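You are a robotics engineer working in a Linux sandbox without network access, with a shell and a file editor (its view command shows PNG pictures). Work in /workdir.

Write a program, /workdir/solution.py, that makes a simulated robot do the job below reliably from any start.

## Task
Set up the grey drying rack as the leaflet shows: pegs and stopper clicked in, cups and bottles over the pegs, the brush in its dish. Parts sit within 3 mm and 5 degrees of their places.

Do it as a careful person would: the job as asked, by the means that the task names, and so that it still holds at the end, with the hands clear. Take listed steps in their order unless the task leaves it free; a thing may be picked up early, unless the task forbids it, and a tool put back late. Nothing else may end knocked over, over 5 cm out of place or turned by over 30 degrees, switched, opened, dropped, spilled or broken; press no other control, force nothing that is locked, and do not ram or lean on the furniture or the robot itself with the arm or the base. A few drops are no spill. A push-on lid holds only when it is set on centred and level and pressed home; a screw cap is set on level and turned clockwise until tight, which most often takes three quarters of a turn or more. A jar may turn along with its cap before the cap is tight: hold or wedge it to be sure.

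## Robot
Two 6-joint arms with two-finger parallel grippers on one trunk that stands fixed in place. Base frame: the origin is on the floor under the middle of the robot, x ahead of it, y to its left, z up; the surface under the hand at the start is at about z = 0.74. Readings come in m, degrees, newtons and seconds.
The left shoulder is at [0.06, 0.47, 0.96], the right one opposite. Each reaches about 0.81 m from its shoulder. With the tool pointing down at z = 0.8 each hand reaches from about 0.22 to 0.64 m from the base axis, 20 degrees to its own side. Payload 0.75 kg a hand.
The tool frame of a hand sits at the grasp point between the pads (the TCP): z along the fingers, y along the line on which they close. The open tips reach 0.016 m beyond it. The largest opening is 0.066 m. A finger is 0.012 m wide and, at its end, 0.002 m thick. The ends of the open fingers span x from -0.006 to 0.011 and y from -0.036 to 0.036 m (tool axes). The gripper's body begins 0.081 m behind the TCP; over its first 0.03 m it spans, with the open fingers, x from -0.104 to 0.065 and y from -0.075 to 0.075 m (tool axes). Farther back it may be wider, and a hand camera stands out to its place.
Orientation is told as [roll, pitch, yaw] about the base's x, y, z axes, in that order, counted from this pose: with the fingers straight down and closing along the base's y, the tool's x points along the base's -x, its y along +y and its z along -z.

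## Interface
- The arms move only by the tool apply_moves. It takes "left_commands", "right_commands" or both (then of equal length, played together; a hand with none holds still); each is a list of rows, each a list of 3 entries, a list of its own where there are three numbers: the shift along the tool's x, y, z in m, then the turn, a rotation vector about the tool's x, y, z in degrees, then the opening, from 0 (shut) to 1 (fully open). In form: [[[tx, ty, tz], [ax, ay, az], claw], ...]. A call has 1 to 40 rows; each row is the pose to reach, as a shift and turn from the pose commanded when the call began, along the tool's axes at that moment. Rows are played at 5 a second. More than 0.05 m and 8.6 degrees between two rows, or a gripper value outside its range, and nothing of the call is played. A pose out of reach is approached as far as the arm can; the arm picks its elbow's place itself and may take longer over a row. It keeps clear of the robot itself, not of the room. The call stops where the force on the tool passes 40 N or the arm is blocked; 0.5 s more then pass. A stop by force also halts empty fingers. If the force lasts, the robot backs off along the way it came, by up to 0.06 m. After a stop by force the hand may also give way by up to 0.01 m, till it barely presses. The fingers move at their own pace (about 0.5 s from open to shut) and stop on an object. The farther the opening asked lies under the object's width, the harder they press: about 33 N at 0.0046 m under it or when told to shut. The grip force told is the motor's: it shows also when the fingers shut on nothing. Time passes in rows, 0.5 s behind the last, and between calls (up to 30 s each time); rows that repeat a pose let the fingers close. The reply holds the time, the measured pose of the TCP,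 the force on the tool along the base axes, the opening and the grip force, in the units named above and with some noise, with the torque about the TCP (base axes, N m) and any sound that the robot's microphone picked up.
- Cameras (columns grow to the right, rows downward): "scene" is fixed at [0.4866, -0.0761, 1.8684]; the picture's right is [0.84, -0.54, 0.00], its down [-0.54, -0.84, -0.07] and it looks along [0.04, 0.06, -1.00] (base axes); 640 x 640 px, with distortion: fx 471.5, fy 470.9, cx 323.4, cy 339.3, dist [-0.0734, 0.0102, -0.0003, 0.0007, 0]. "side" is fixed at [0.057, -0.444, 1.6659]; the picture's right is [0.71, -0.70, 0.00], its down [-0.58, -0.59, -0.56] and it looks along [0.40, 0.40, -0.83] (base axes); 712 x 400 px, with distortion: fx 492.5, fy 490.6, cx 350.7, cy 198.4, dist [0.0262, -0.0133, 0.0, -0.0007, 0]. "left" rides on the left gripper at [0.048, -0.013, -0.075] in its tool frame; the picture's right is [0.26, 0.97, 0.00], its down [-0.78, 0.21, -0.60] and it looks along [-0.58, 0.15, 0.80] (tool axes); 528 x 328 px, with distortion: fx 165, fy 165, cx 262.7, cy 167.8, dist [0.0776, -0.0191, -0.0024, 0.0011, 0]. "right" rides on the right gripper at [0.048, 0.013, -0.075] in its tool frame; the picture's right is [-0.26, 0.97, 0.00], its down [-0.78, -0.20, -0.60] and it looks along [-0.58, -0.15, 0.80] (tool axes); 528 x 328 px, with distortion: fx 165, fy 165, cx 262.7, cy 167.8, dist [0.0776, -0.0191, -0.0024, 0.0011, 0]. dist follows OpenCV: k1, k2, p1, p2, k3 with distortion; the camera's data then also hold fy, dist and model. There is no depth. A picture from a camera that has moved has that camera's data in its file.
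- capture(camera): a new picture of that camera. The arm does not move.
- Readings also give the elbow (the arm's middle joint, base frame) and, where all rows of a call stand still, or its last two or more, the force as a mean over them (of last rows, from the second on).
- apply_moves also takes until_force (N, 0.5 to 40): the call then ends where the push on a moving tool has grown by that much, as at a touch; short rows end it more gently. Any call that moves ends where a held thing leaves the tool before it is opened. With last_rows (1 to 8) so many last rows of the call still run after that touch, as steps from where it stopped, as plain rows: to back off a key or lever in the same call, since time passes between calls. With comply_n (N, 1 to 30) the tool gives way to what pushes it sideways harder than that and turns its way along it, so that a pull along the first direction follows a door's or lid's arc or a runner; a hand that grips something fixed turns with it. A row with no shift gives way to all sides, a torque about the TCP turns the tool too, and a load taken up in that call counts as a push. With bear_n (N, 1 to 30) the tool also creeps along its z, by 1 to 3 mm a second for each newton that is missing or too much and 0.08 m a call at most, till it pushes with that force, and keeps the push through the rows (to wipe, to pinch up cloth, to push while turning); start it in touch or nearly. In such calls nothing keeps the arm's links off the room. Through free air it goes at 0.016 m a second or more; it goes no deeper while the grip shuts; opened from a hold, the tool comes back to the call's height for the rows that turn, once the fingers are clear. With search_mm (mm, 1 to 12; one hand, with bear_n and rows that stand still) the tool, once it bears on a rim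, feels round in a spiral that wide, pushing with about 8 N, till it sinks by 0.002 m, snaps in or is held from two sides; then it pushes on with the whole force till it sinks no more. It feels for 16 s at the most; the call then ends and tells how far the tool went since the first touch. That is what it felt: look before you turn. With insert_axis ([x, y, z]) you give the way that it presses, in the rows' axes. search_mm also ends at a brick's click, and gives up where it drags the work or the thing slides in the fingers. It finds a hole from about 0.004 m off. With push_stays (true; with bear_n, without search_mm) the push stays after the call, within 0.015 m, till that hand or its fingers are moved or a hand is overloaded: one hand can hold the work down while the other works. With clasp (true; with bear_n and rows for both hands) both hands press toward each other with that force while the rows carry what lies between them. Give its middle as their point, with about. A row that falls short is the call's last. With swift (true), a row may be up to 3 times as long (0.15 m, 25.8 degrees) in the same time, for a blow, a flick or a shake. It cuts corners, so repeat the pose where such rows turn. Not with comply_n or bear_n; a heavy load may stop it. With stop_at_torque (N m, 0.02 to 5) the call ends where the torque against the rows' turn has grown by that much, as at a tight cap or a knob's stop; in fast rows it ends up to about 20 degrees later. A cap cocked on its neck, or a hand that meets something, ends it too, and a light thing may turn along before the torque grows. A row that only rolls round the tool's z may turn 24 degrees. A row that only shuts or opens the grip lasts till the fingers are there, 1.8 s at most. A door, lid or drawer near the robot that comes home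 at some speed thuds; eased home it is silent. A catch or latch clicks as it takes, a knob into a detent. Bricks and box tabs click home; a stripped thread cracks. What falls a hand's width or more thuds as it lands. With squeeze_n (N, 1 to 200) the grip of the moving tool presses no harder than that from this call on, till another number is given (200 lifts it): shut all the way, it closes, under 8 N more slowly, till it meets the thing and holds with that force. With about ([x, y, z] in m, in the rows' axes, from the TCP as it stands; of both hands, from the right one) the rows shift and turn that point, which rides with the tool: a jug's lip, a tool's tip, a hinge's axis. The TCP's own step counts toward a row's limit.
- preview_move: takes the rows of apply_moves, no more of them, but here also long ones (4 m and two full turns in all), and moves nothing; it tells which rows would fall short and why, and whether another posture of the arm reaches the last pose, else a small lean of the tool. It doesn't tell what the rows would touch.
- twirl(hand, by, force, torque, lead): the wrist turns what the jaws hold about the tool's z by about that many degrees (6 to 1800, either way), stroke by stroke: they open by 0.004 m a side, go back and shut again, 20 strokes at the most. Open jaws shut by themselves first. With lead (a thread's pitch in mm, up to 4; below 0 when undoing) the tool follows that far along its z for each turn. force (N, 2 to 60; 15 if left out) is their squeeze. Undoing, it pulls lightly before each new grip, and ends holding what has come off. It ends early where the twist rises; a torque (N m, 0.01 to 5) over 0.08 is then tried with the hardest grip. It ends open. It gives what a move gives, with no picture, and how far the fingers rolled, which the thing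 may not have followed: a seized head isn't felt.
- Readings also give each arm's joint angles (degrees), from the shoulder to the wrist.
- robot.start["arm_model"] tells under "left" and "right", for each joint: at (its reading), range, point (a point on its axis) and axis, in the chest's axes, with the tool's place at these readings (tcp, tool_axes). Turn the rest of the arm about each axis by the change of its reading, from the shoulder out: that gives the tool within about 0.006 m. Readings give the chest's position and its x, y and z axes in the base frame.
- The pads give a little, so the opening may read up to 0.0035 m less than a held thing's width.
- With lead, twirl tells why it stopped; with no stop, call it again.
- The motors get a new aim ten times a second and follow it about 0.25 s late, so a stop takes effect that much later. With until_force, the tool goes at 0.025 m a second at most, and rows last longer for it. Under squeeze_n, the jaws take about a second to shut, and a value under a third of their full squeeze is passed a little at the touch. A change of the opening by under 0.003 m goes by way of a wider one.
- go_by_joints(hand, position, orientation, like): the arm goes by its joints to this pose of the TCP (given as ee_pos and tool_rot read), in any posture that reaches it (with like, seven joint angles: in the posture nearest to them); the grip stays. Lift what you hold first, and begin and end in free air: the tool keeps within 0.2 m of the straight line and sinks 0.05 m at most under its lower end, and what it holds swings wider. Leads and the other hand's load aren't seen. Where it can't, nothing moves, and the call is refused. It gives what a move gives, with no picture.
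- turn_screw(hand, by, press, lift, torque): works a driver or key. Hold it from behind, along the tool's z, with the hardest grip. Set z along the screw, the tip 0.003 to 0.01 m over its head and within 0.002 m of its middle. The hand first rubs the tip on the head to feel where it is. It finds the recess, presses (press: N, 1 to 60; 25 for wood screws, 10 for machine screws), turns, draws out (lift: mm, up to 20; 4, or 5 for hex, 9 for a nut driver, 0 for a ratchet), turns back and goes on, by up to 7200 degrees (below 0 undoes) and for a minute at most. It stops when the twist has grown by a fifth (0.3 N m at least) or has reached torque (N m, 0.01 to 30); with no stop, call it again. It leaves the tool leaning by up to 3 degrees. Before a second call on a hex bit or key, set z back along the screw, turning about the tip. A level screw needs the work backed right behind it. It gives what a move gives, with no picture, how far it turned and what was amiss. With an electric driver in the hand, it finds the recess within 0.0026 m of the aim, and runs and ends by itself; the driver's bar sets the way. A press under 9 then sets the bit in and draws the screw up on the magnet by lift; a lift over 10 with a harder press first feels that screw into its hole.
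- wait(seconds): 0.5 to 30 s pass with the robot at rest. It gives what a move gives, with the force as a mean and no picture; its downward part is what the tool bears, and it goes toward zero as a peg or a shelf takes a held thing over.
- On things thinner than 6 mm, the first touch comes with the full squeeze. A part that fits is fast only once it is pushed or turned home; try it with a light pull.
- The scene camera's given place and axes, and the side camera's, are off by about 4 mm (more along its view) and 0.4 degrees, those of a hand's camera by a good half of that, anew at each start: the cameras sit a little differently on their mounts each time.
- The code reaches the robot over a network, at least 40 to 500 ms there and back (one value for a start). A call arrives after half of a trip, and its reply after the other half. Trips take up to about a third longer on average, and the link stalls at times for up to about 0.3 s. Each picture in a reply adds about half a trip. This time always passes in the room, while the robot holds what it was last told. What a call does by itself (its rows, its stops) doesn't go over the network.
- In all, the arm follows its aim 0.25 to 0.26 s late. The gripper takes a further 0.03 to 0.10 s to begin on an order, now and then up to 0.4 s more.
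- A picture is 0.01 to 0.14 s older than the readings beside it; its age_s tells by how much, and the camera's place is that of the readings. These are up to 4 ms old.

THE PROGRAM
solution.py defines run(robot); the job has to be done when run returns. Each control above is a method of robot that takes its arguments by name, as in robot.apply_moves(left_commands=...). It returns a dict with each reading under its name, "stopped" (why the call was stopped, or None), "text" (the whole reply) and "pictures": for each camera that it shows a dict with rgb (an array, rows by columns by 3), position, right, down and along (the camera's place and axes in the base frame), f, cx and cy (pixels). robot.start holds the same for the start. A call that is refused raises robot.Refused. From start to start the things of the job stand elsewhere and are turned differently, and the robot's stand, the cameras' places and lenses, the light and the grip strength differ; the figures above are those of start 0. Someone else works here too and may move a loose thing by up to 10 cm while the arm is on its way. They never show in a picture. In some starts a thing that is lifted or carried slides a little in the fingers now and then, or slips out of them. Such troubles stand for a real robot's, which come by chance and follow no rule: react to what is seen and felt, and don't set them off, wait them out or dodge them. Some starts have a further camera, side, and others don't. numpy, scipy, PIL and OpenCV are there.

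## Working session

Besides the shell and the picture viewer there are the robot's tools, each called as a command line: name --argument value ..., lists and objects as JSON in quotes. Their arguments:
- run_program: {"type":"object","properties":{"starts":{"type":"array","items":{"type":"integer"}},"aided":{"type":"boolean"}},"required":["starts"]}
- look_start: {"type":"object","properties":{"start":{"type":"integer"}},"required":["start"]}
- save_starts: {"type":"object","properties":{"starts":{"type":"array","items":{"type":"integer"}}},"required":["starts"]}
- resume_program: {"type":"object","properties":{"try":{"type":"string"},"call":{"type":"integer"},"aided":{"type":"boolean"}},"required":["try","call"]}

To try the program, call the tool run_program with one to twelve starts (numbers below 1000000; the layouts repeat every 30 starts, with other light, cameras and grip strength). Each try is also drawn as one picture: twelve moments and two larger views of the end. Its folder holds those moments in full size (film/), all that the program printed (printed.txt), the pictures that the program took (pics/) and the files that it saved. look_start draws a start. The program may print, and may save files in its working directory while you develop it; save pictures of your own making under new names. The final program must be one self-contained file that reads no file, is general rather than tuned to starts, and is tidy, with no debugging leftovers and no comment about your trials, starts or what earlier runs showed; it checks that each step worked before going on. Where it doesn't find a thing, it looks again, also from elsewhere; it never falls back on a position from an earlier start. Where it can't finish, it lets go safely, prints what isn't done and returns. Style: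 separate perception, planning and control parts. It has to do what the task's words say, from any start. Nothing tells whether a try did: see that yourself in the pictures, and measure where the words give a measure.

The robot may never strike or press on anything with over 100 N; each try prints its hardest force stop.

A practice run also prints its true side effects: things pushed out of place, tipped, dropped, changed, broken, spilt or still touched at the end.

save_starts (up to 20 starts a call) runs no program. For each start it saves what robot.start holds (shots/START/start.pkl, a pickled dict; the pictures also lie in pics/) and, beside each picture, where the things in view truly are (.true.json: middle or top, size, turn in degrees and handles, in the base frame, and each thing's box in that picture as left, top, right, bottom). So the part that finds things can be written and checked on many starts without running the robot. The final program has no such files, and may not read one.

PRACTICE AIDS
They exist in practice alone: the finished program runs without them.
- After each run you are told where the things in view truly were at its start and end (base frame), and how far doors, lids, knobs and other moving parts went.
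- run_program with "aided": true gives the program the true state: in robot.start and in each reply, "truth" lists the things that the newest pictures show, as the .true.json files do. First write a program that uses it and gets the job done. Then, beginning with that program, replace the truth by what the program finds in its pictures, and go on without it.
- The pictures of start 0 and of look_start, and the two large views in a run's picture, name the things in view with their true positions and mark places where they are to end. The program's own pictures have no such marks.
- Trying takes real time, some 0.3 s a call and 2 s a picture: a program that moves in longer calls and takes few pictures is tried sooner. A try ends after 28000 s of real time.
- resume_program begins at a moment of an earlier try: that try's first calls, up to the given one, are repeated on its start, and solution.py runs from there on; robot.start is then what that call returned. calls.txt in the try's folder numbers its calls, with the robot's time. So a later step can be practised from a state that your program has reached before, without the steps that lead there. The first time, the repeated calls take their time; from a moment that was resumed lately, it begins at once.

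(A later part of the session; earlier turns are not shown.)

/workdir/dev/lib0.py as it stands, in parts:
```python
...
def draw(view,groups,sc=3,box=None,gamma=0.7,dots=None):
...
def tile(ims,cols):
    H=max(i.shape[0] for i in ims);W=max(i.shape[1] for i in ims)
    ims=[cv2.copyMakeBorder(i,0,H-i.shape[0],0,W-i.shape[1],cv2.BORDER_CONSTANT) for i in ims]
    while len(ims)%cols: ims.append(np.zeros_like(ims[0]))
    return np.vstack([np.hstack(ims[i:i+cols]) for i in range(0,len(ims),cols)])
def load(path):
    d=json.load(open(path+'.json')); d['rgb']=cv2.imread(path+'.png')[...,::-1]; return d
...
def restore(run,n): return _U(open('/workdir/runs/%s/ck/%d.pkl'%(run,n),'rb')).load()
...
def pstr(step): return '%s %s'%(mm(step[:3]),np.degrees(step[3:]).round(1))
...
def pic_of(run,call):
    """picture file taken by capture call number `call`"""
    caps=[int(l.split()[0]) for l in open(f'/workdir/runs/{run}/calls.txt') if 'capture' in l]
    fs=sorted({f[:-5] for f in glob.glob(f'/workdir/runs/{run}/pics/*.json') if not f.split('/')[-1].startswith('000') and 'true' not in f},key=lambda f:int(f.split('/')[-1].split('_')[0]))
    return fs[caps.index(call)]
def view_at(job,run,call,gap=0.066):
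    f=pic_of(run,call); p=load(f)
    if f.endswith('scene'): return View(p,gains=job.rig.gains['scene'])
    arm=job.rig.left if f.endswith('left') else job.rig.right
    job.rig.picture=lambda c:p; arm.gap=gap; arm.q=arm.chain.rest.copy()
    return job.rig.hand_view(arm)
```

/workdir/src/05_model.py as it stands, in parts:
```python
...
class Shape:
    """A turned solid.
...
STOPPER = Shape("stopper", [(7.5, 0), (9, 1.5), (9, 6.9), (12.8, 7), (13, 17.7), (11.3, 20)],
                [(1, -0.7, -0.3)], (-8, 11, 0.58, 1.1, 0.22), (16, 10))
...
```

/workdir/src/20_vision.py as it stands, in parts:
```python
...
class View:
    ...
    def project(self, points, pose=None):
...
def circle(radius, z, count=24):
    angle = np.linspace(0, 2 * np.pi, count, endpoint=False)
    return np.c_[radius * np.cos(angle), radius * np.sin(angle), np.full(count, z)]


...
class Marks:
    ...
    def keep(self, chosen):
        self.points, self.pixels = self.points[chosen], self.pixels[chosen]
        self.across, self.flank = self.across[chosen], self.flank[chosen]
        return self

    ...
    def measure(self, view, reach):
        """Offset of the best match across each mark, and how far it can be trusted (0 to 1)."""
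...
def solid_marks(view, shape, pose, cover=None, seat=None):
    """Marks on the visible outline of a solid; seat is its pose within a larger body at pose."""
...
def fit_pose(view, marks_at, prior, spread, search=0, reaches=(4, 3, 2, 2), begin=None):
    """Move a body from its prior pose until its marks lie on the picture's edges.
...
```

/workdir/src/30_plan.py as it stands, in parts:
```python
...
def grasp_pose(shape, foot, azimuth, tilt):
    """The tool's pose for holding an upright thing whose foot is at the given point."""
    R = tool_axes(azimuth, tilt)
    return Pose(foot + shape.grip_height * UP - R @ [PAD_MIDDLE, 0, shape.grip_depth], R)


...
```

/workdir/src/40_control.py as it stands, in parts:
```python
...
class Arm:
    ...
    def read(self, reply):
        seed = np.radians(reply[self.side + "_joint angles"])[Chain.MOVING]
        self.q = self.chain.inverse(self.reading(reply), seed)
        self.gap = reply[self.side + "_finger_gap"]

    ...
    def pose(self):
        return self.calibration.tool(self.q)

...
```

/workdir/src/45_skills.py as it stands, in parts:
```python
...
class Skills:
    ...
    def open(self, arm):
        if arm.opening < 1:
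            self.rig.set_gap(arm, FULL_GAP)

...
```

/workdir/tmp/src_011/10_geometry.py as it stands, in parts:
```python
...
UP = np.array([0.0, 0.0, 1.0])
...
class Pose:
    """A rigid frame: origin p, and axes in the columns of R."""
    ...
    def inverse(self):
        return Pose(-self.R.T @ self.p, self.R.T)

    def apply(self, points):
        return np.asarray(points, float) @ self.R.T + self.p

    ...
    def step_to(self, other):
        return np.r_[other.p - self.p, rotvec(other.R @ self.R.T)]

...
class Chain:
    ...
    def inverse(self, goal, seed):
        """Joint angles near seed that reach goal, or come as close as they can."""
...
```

View /workdir/tmp/a.png

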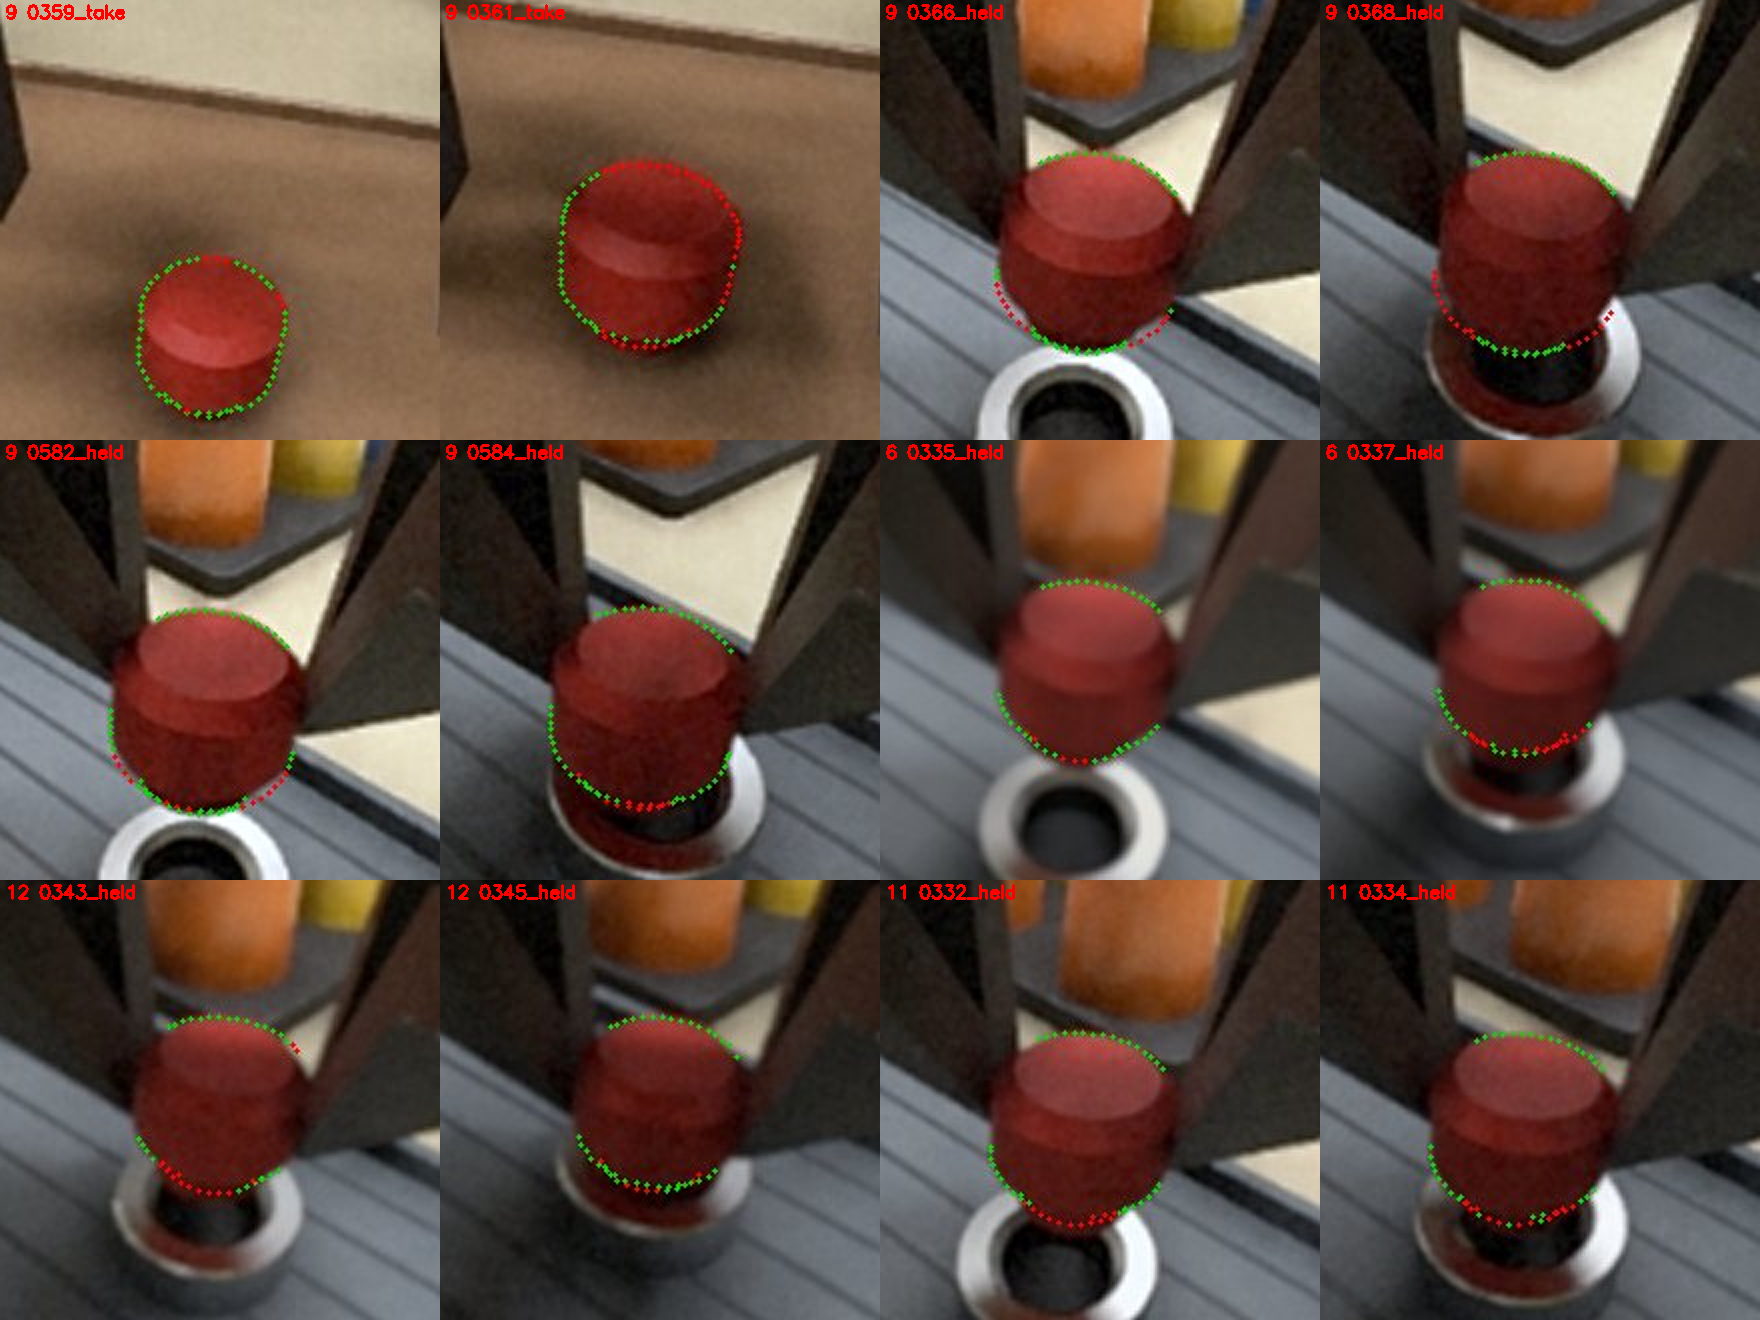

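```bash
cd /workdir && cat > tmp/slides.py <<'E'
import re,glob,numpy as np
for f in sorted(glob.glob('/workdir/runs/01[12]_*/log.txt')):
    name='';
    for l in open(f):
        if 'PLAN' in l: name=' '.join(l.split()[3:5])
        m=re.search(r'held \[(.*?)\] \[(.*?)\] (\S+) (\d+) gap (\S+)',l)
        if m:
            d=np.array(m[1].split(),float); r=np.array(m[2].split(),float)
            if (np.linalg.norm(d)>3.3 or np.linalg.norm(r)>2.5 or float(m[3])<0.55) and 'stopper' not in name: print(f.split('/')[3],name,l.strip())
E
python tmp/slides.py
```

```text
011_start0 dish [ 471  851.3 held [0.6 0.6 0.4] [ 1.6 -2.5  0. ] 1.00 117 gap 56.6
011_start0 dish [ 503  896.0 held [ 0.1 -0.   0.3] [ 1.1 -2.4  0. ] 0.99 115 gap 56.4
011_start0 dish [ 558  978.6 held [0.4 0.3 0.5] [ 1.4 -2.5 -0. ] 1.00 119 gap 56.4
011_start0 dish [ 573  999.1 held [0.4 0.2 0.5] [ 1.  -2.6 -0. ] 1.00 115 gap 56.4
011_start0 yellow cup 613 1062.6 held [-2.8 -4.2 -2.9] [-0.2  1.7  0. ] 0.89 139 gap 48.8
011_start0 brush [ 754 1312.7 held [-0.9 -0.9  0.8] [-0.2 -0.3 -0. ] 0.51 61 gap 30.2
011_start0 brush [ 772 1337.8 held [-0.2  0.3  0.9] [ 0.4  0.2 -0. ] 0.50 58 gap 30.2
011_start0 pink bottle 875 1584.4 held [ 4.8 -1.6 -3.6] [-0.6 -2.6  0. ] 0.92 123 gap 54.2
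011_start4 tall peg 299  567.2 held [-2.3  1.4  3. ] [-0.6  0.1 -0. ] 0.91 97 gap 15.9
011_start4 dish [ 487  863.2 held [-0.1 -0.2  0.1] [ 1.2 -2.6  0. ] 1.00 119 gap 55.1
011_start4 dish [ 506  888.0 held [-0.1 -0.3 -0.2] [ 1.3 -2.8  0. ] 0.98 114 gap 54.9
011_start5 dish [ 610  944.8 held [ 0.8  0.3 -0.2] [ 1.2 -2.6  0. ] 1.00 114 gap 56.6
011_start5 pink bottle 853 1307.3 held [2. 3. 1.] [ 0.2 -0.6  0. ] 0.90 125 gap 55.0
011_start7 pink bottle 733 1142.5 held [ 2.2 -1.2 -4. ] [-0.4 -1.1 -0. ] 0.86 118 gap 54.3
012_start12 pink bottle 551  806.2 held [1.8 3.3 2.7] [ 0.2 -0.6  0. ] 0.99 144 gap 55.3
012_start13 yellow cup 377  607.7 held [2.  2.5 1. ] [ 0.4  0.1 -0. ] 0.87 122 gap 51.2
012_start3 short peg 209  369.2 held [-0.2 -0.2 -3.6] [0.1 0.1 0. ] 0.99 71 gap 15.8
012_start3 yellow cup 480  792.9 held [ 0.7  0.6 -4.2] [-0.3 -0.6  0. ] 0.96 130 gap 50.2
012_start9 tall peg 311  547.0 held [-1.1 -1.2  4. ] [-1.   0.2  0. ] 0.95 94 gap 15.8
012_start9 tall peg 340  595.5 held [-0.8 -0.1  5.2] [ 0.  -0.6 -0. ] 0.93 100 gap 15.8
```

```bash
cd /workdir && cat > tmp/stp.py <<'E'
exec(open('/workdir/dev/lib0.py').read())
import re
ims=[]
for s in (9,13,11,0):
    run=f'012_start{s}'; L=open(f'runs/{run}/log.txt').read().split('\n')
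    i=[k for k,l in enumerate(L) if 'PLAN stopper' in l][0]
    calls=[int(l.split()[0]) for l in L[i:] if 'take stopper' in l or ' held ' in l][:4]
    for c in calls:
        p=load(pic_of(run,c)); rgb=p['rgb'].astype(np.float32)
        red=(rgb[...,0]>2.0*rgb[...,1])&(rgb[...,0]>50); red[:60]=0; red[:,:200]=0; red[:,330:]=0; red[200:]=0
        n,lab,st,ce=cv2.connectedComponentsWithStats(red.astype(np.uint8)); k=1+st[1:,4].argmax(); x,y=ce[k].astype(int)
        im=(255*(rgb[y-36:y+36,x-36:x+36]/255)**0.55).astype(np.uint8)[::-1,::-1,::-1]
        ims.append(cv2.resize(im,None,fx=5.5,fy=5.5,interpolation=cv2.INTER_LANCZOS4))
cv2.imwrite('tmp/a.png',tile(ims[:12],4))
E
python tmp/stp.py; grep -E "take (tall|short|stop)" runs/012_start9/log.txt | head -20
```

```text
 140  272.7 take short peg [ 2.1  0.9 -0.3] 0.99 85
 142  276.1 take short peg [ 0.4  0.3 -0.2] 1.00 122
 164  311.6 take short peg [2.7 1.3 0.1] 1.00 88
 166  315.2 take short peg [ 0.2  0.6 -0.1] 0.92 112
 193  359.2 take short peg [3.4 2.  0.1] 0.99 87
 195  362.8 take short peg [-0.5  0.7  0.1] 0.97 122
 217  398.5 take short peg [ 2.5  0.6 -0.1] 1.00 90
 219  401.9 take short peg [0.2 0.8 0. ] 0.99 121
 241  436.4 take short peg [2.9 1.1 0.1] 1.00 90
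 243  439.8 take short peg [-0.3  0.3  0.1] 1.00 127
 275  488.0 take short peg [3.4 1.5 0.2] 0.99 89
 277  491.4 take short peg [-0.4  0.6  0.3] 1.00 125
 302  530.6 take tall peg [2.2 0.2 0.2] 0.84 89
 304  535.3 take tall peg [-0.7  0.6  0.5] 0.68 124
 334  582.9 take tall peg [3.3 0.  0.2] 0.89 95
 336  587.5 take tall peg [-0.7  0.7  0.5] 0.66 123
 359  625.0 take stopper [4.5 0.4 0.2] 1.00 62
 361  627.8 take stopper [-0.   0.6  0.2] 0.58 42
 404  702.1 take stopper [4.8 0.9 0.3] 0.93 56
 407  706.0 take stopper [-0.5  0.3  0.2] 0.58 45
```

View /workdir/tmp/a.png

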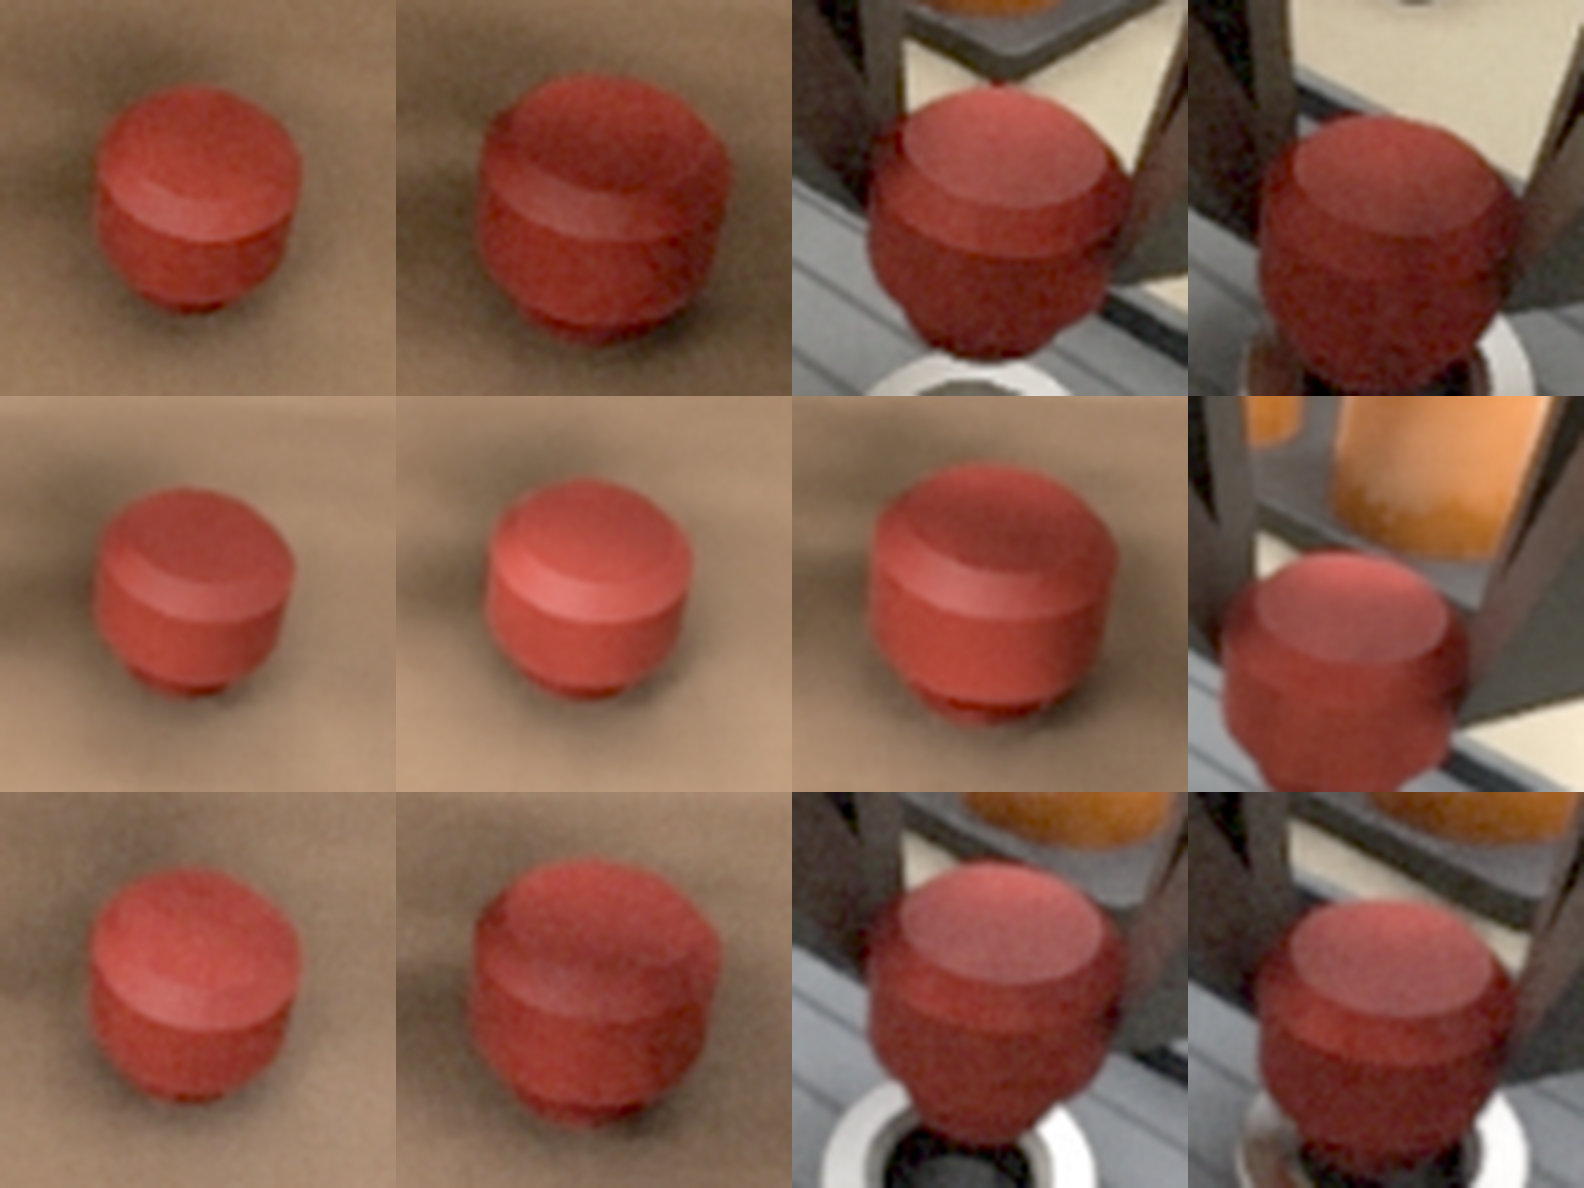

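```bash
cd /workdir && cat > tmp/stp.py <<'E'
exec(open('/workdir/dev/lib0.py').read())
import re,os
from scipy.optimize import minimize
data=[]
for s in (0,3,6,9,10,11,12,13):
    run=f'012_start{s}'; L=open(f'runs/{run}/log.txt').read().split('\n')
    i=[k for k,l in enumerate(L) if 'PLAN stopper' in l][0]
    job=restore(run,int(L[i-1].split()[0]))
    pos=np.array(re.search(r'\[(.*?)\]',L[i])[1].split(),float)/1000
    ls=[l for l in L[i:] if 'take stopper' in l or ' held ' in l]
    for l in ls:
        c=int(l.split()[0]); d=np.array(re.search(r'\[(.*?)\]',l)[1].split(),float)/1000
        if 'take' in l:
            pos=pos+d; v=view_at(job,run,c); data.append((s,'take',v,Pose(pos)))
        else:
            v=view_at(job,run,c,0.0245); t=job.rig.left.pose; g=grasp_pose(STOPPER,np.zeros(3),0,25).inverse()
            data.append((s,'held',v,t@g)); break
def shape(x):
    rp,zc,zk,rt,H,c=x
    return Shape('stopper',[(rp-c,0),(rp,c),(rp,zc-0.1),(13,zc),(13,zk),(rt,H)],STOPPER.contrast,STOPPER.colour,(16,10))
def run_all(x,show=False):
    sh=shape(x); tot=0; ims=[]
    for k,(s,kind,v,g) in enumerate(data):
        f=fit_pose(v,lambda p:[solid_marks(v,sh,p)],g,[0.01]*3+[0.004,0.004,1e-4],3,(3,2,2))
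        m=solid_marks(v,sh,f.pose); o,t=m.measure(v,2); e=np.sum(t*np.minimum(o**2,1))/t.sum(); tot+=e
        if show:
            print(s,kind,pstr(g.step_to(f.pose)),'%.2f %.2f'%(f.support,e**.5)); x0,y0=v.project(f.pose.p+0.01*UP)
            ims.append(draw(v,[m],4,(x0-33,y0-33,x0+33,y0+33))[::-1,::-1])
    if show: cv2.imwrite('tmp/a.png',tile(ims[:24],6))
    return tot/len(data)
x0=np.array([8.5,8,16.5,10,20,1.0]); print(run_all([9,7,17.7,11.3,20,1.5])**.5,run_all(x0)**.5)
r=minimize(run_all,x0,method='Nelder-Mead',options=dict(maxfev=200,initial_simplex=np.vstack([x0,x0+0.9*np.eye(6)])))
print(r.x,r.fun**.5); run_all(r.x,True)
E
time python tmp/stp.py
```

```text
0.465744122553349 0.5152288801259753
[ 9.92  6.59 17.14 10.27 20.14 -0.59] 0.20837868640375853
0 take [ 1.3 -0.1 -0.3] [-0. -0.  0.] 0.98 0.31
0 take [ 0.6 -0.1  0.2] [ 0.  0. -0.] 0.98 0.19
0 held [ 1.  -0.3 -1.1] [-0. -0.  0.] 0.96 0.25
3 take [-1.4 -0.   2.5] [ 0. -0.  0.] 1.00 0.17
3 take [-1.9 -0.4  3. ] [ 0. -0. -0.] 1.00 0.21
3 held [-1.3  2.9  2.8] [-0. -0.  0.] 1.00 0.16
6 take [ 0.3 -0.1  0.7] [ 0. -0.  0.] 0.98 0.27
6 take [ 0.2 -0.   0.6] [ 0. -0. -0.] 1.00 0.17
6 held [0.6 0.1 0.2] [ 0.  0. -0.] 1.00 0.19
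9 take [-0.8  0.1  2.3] [-0. -0. -0.] 1.00 0.18
9 take [-1.9 -0.2  3. ] [-0. -0. -0.] 1.00 0.18
9 held [-1.3  1.5  2.6] [-0. -0. -0.] 1.00 0.16
10 take [ 1.1 -0.1 -0.1] [-0. -0.  0.] 0.98 0.25
10 take [0.1 0.  0.6] [0. 0. 0.] 1.00 0.15
10 held [0.2 0.5 0.9] [-0. -0. -0.] 0.96 0.23
11 take [ 0.7 -0.1  0.3] [ 0. -0. -0.] 0.98 0.24
11 take [ 0.5 -0.1  0.4] [ 0. -0. -0.] 1.00 0.20
11 held [ 0.1  0.5 -0. ] [-0.  0. -0.] 1.00 0.17
12 take [ 1.8 -0.3 -0.6] [-0.  0.  0.] 0.95 0.30
12 take [ 1.5 -0.1 -0.1] [-0.  0. -0.] 0.92 0.22
12 held [ 1.1 -1.2  1.2] [-0. -0. -0.] 1.00 0.27
13 take [-0.5 -0.   1.4] [ 0. -0.  0.] 1.00 0.11
13 take [-0.6 -0.1  1.5] [ 0. -0. -0.] 0.98 0.17
13 take [-0.8 -0.1  1.4] [-0. -0. -0.] 1.00 0.16
13 held [-0.3  0.7 -0.4] [ 0. -0.  0.] 1.00 0.14
real	1m1.413s
user	1m0.686s
sys	0m0.352s
```

View /workdir/tmp/a.png

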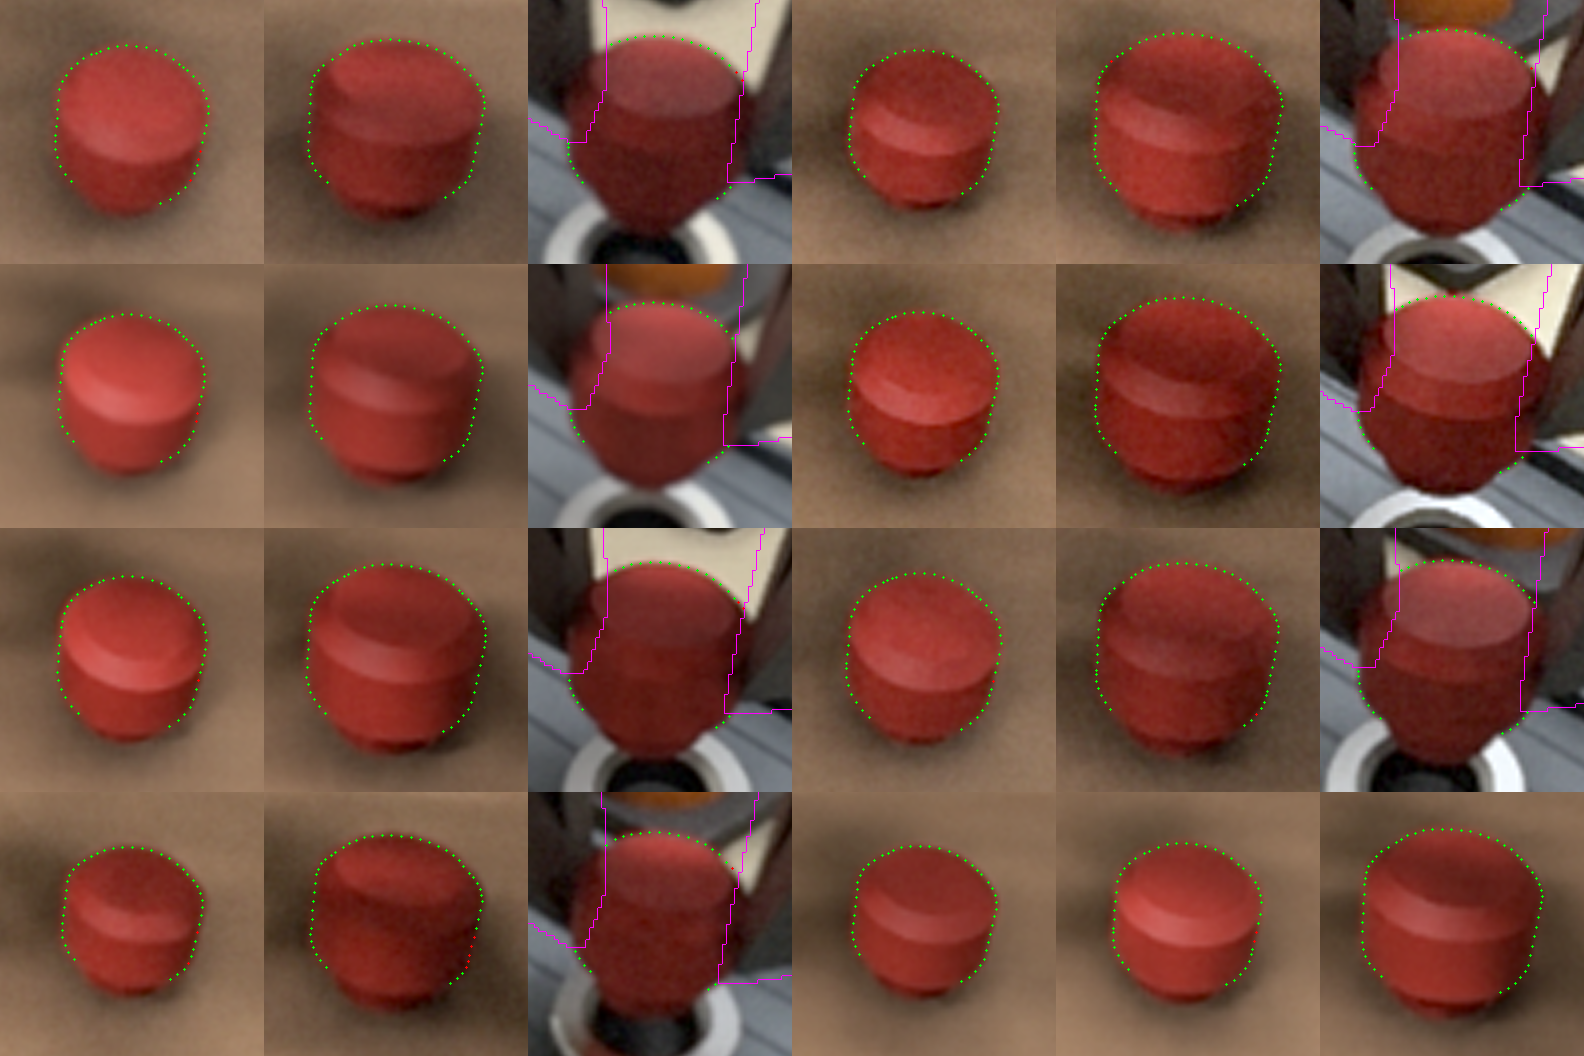

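```bash
cd /workdir && cat >> tmp/stp.py <<'E'
E
python - <<'E'
s=open('/workdir/tmp/stp.py').read()
s=s[:s.index('x0=np.array')]+'''
def shape(x):
    rp,c,zc=x
    return Shape('stopper',[(rp-c,0),(rp,c),(rp,zc-0.1),(13,zc),(13,zc+10.5),(10.25,zc+13.5)],STOPPER.contrast,STOPPER.colour,(16,10))
full=data; data=[d for d in full if d[1]=='held']
for zc in (6,6.5,7,7.5,8,8.5,9):
    print(zc,[(rp,c,round(run_all([rp,c,zc])**.5,2)) for rp in (8.5,9,9.5,10) for c in (0.05,1.2)])
'''
open('/workdir/tmp/stp2.py','w').write(s)
E
python tmp/stp2.py | sed 's/np.float64//g'
```

```text
6 [(8.5, 0.05, (0.44)), (8.5, 1.2, (0.33)), (9, 0.05, (0.51)), (9, 1.2, (0.37)), (9.5, 0.05, (0.4)), (9.5, 1.2, (0.5)), (10, 0.05, (0.41)), (10, 1.2, (0.44))]
6.5 [(8.5, 0.05, (0.49)), (8.5, 1.2, (0.32)), (9, 0.05, (0.46)), (9, 1.2, (0.47)), (9.5, 0.05, (0.39)), (9.5, 1.2, (0.49)), (10, 0.05, (0.46)), (10, 1.2, (0.39))]
7 [(8.5, 0.05, (0.47)), (8.5, 1.2, (0.4)), (9, 0.05, (0.38)), (9, 1.2, (0.49)), (9.5, 0.05, (0.41)), (9.5, 1.2, (0.4)), (10, 0.05, (0.48)), (10, 1.2, (0.39))]
7.5 [(8.5, 0.05, (0.42)), (8.5, 1.2, (0.48)), (9, 0.05, (0.37)), (9, 1.2, (0.47)), (9.5, 0.05, (0.43)), (9.5, 1.2, (0.37)), (10, 0.05, (0.52)), (10, 1.2, (0.44))]
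8 [(8.5, 0.05, (0.39)), (8.5, 1.2, (0.48)), (9, 0.05, (0.42)), (9, 1.2, (0.39)), (9.5, 0.05, (0.47)), (9.5, 1.2, (0.4)), (10, 0.05, (0.46)), (10, 1.2, (0.48))]
8.5 [(8.5, 0.05, (0.38)), (8.5, 1.2, (0.44)), (9, 0.05, (0.47)), (9, 1.2, (0.37)), (9.5, 0.05, (0.47)), (9.5, 1.2, (0.42)), (10, 0.05, (0.43)), (10, 1.2, (0.51))]
9 [(8.5, 0.05, (0.41)), (8.5, 1.2, (0.39)), (9, 0.05, (0.49)), (9, 1.2, (0.41)), (9.5, 0.05, (0.45)), (9.5, 1.2, (0.48)), (10, 0.05, (0.38)), (10, 1.2, (0.48))]
```

```bash
cd /workdir && python - <<'E'
s=open('/workdir/tmp/stp.py').read()
s=s[:s.index('x0=np.array')]+'''
cap=Shape('stopper',[(13,7),(13,17.5),(10.25,20.5)],STOPPER.contrast,STOPPER.colour,(16,10)); ims=[]
def marks(v,p):
    m=solid_marks(v,cap,p); c=v.project(p.p); 
    return [m.keep(np.linalg.norm(m.pixels-c,axis=1)>14)]
for s,kind,v,g in data:
    if s not in (0,9,11,13) : continue
    f=fit_pose(v,lambda p:marks(v,p),g,[0.01]*3+[0.004,0.004,1e-4],3,(3,2,2)); p=f.pose
    x0,y0=np.rint(v.project(p.p+0.005*UP)).astype(int); sc=8
    im=(255*np.clip(v.rgb[y0-25:y0+25,x0-28:x0+28]/255,0,1)**.55).astype(np.uint8)[...,::-1]; im=cv2.resize(im,None,fx=sc,fy=sc,interpolation=cv2.INTER_CUBIC)
    for r,z,col in ((13,7,(0,255,0)),(8,0,(255,255,0)),(9,0,(255,0,0))):
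        for q in v.project(p.apply(circle(r/1000,z/1000,60))): cv2.circle(im,tuple(np.rint((q-[x0-28,y0-25]+0.5)*sc-0.5).astype(int)),1,col,-1)
    ims.append(im[::-1,::-1])
cv2.imwrite('tmp/a.png',tile(ims[:9],3))
'''
open('/workdir/tmp/stp2.py','w').write(s)
E
python tmp/stp2.py
```

```text
(no output)
```

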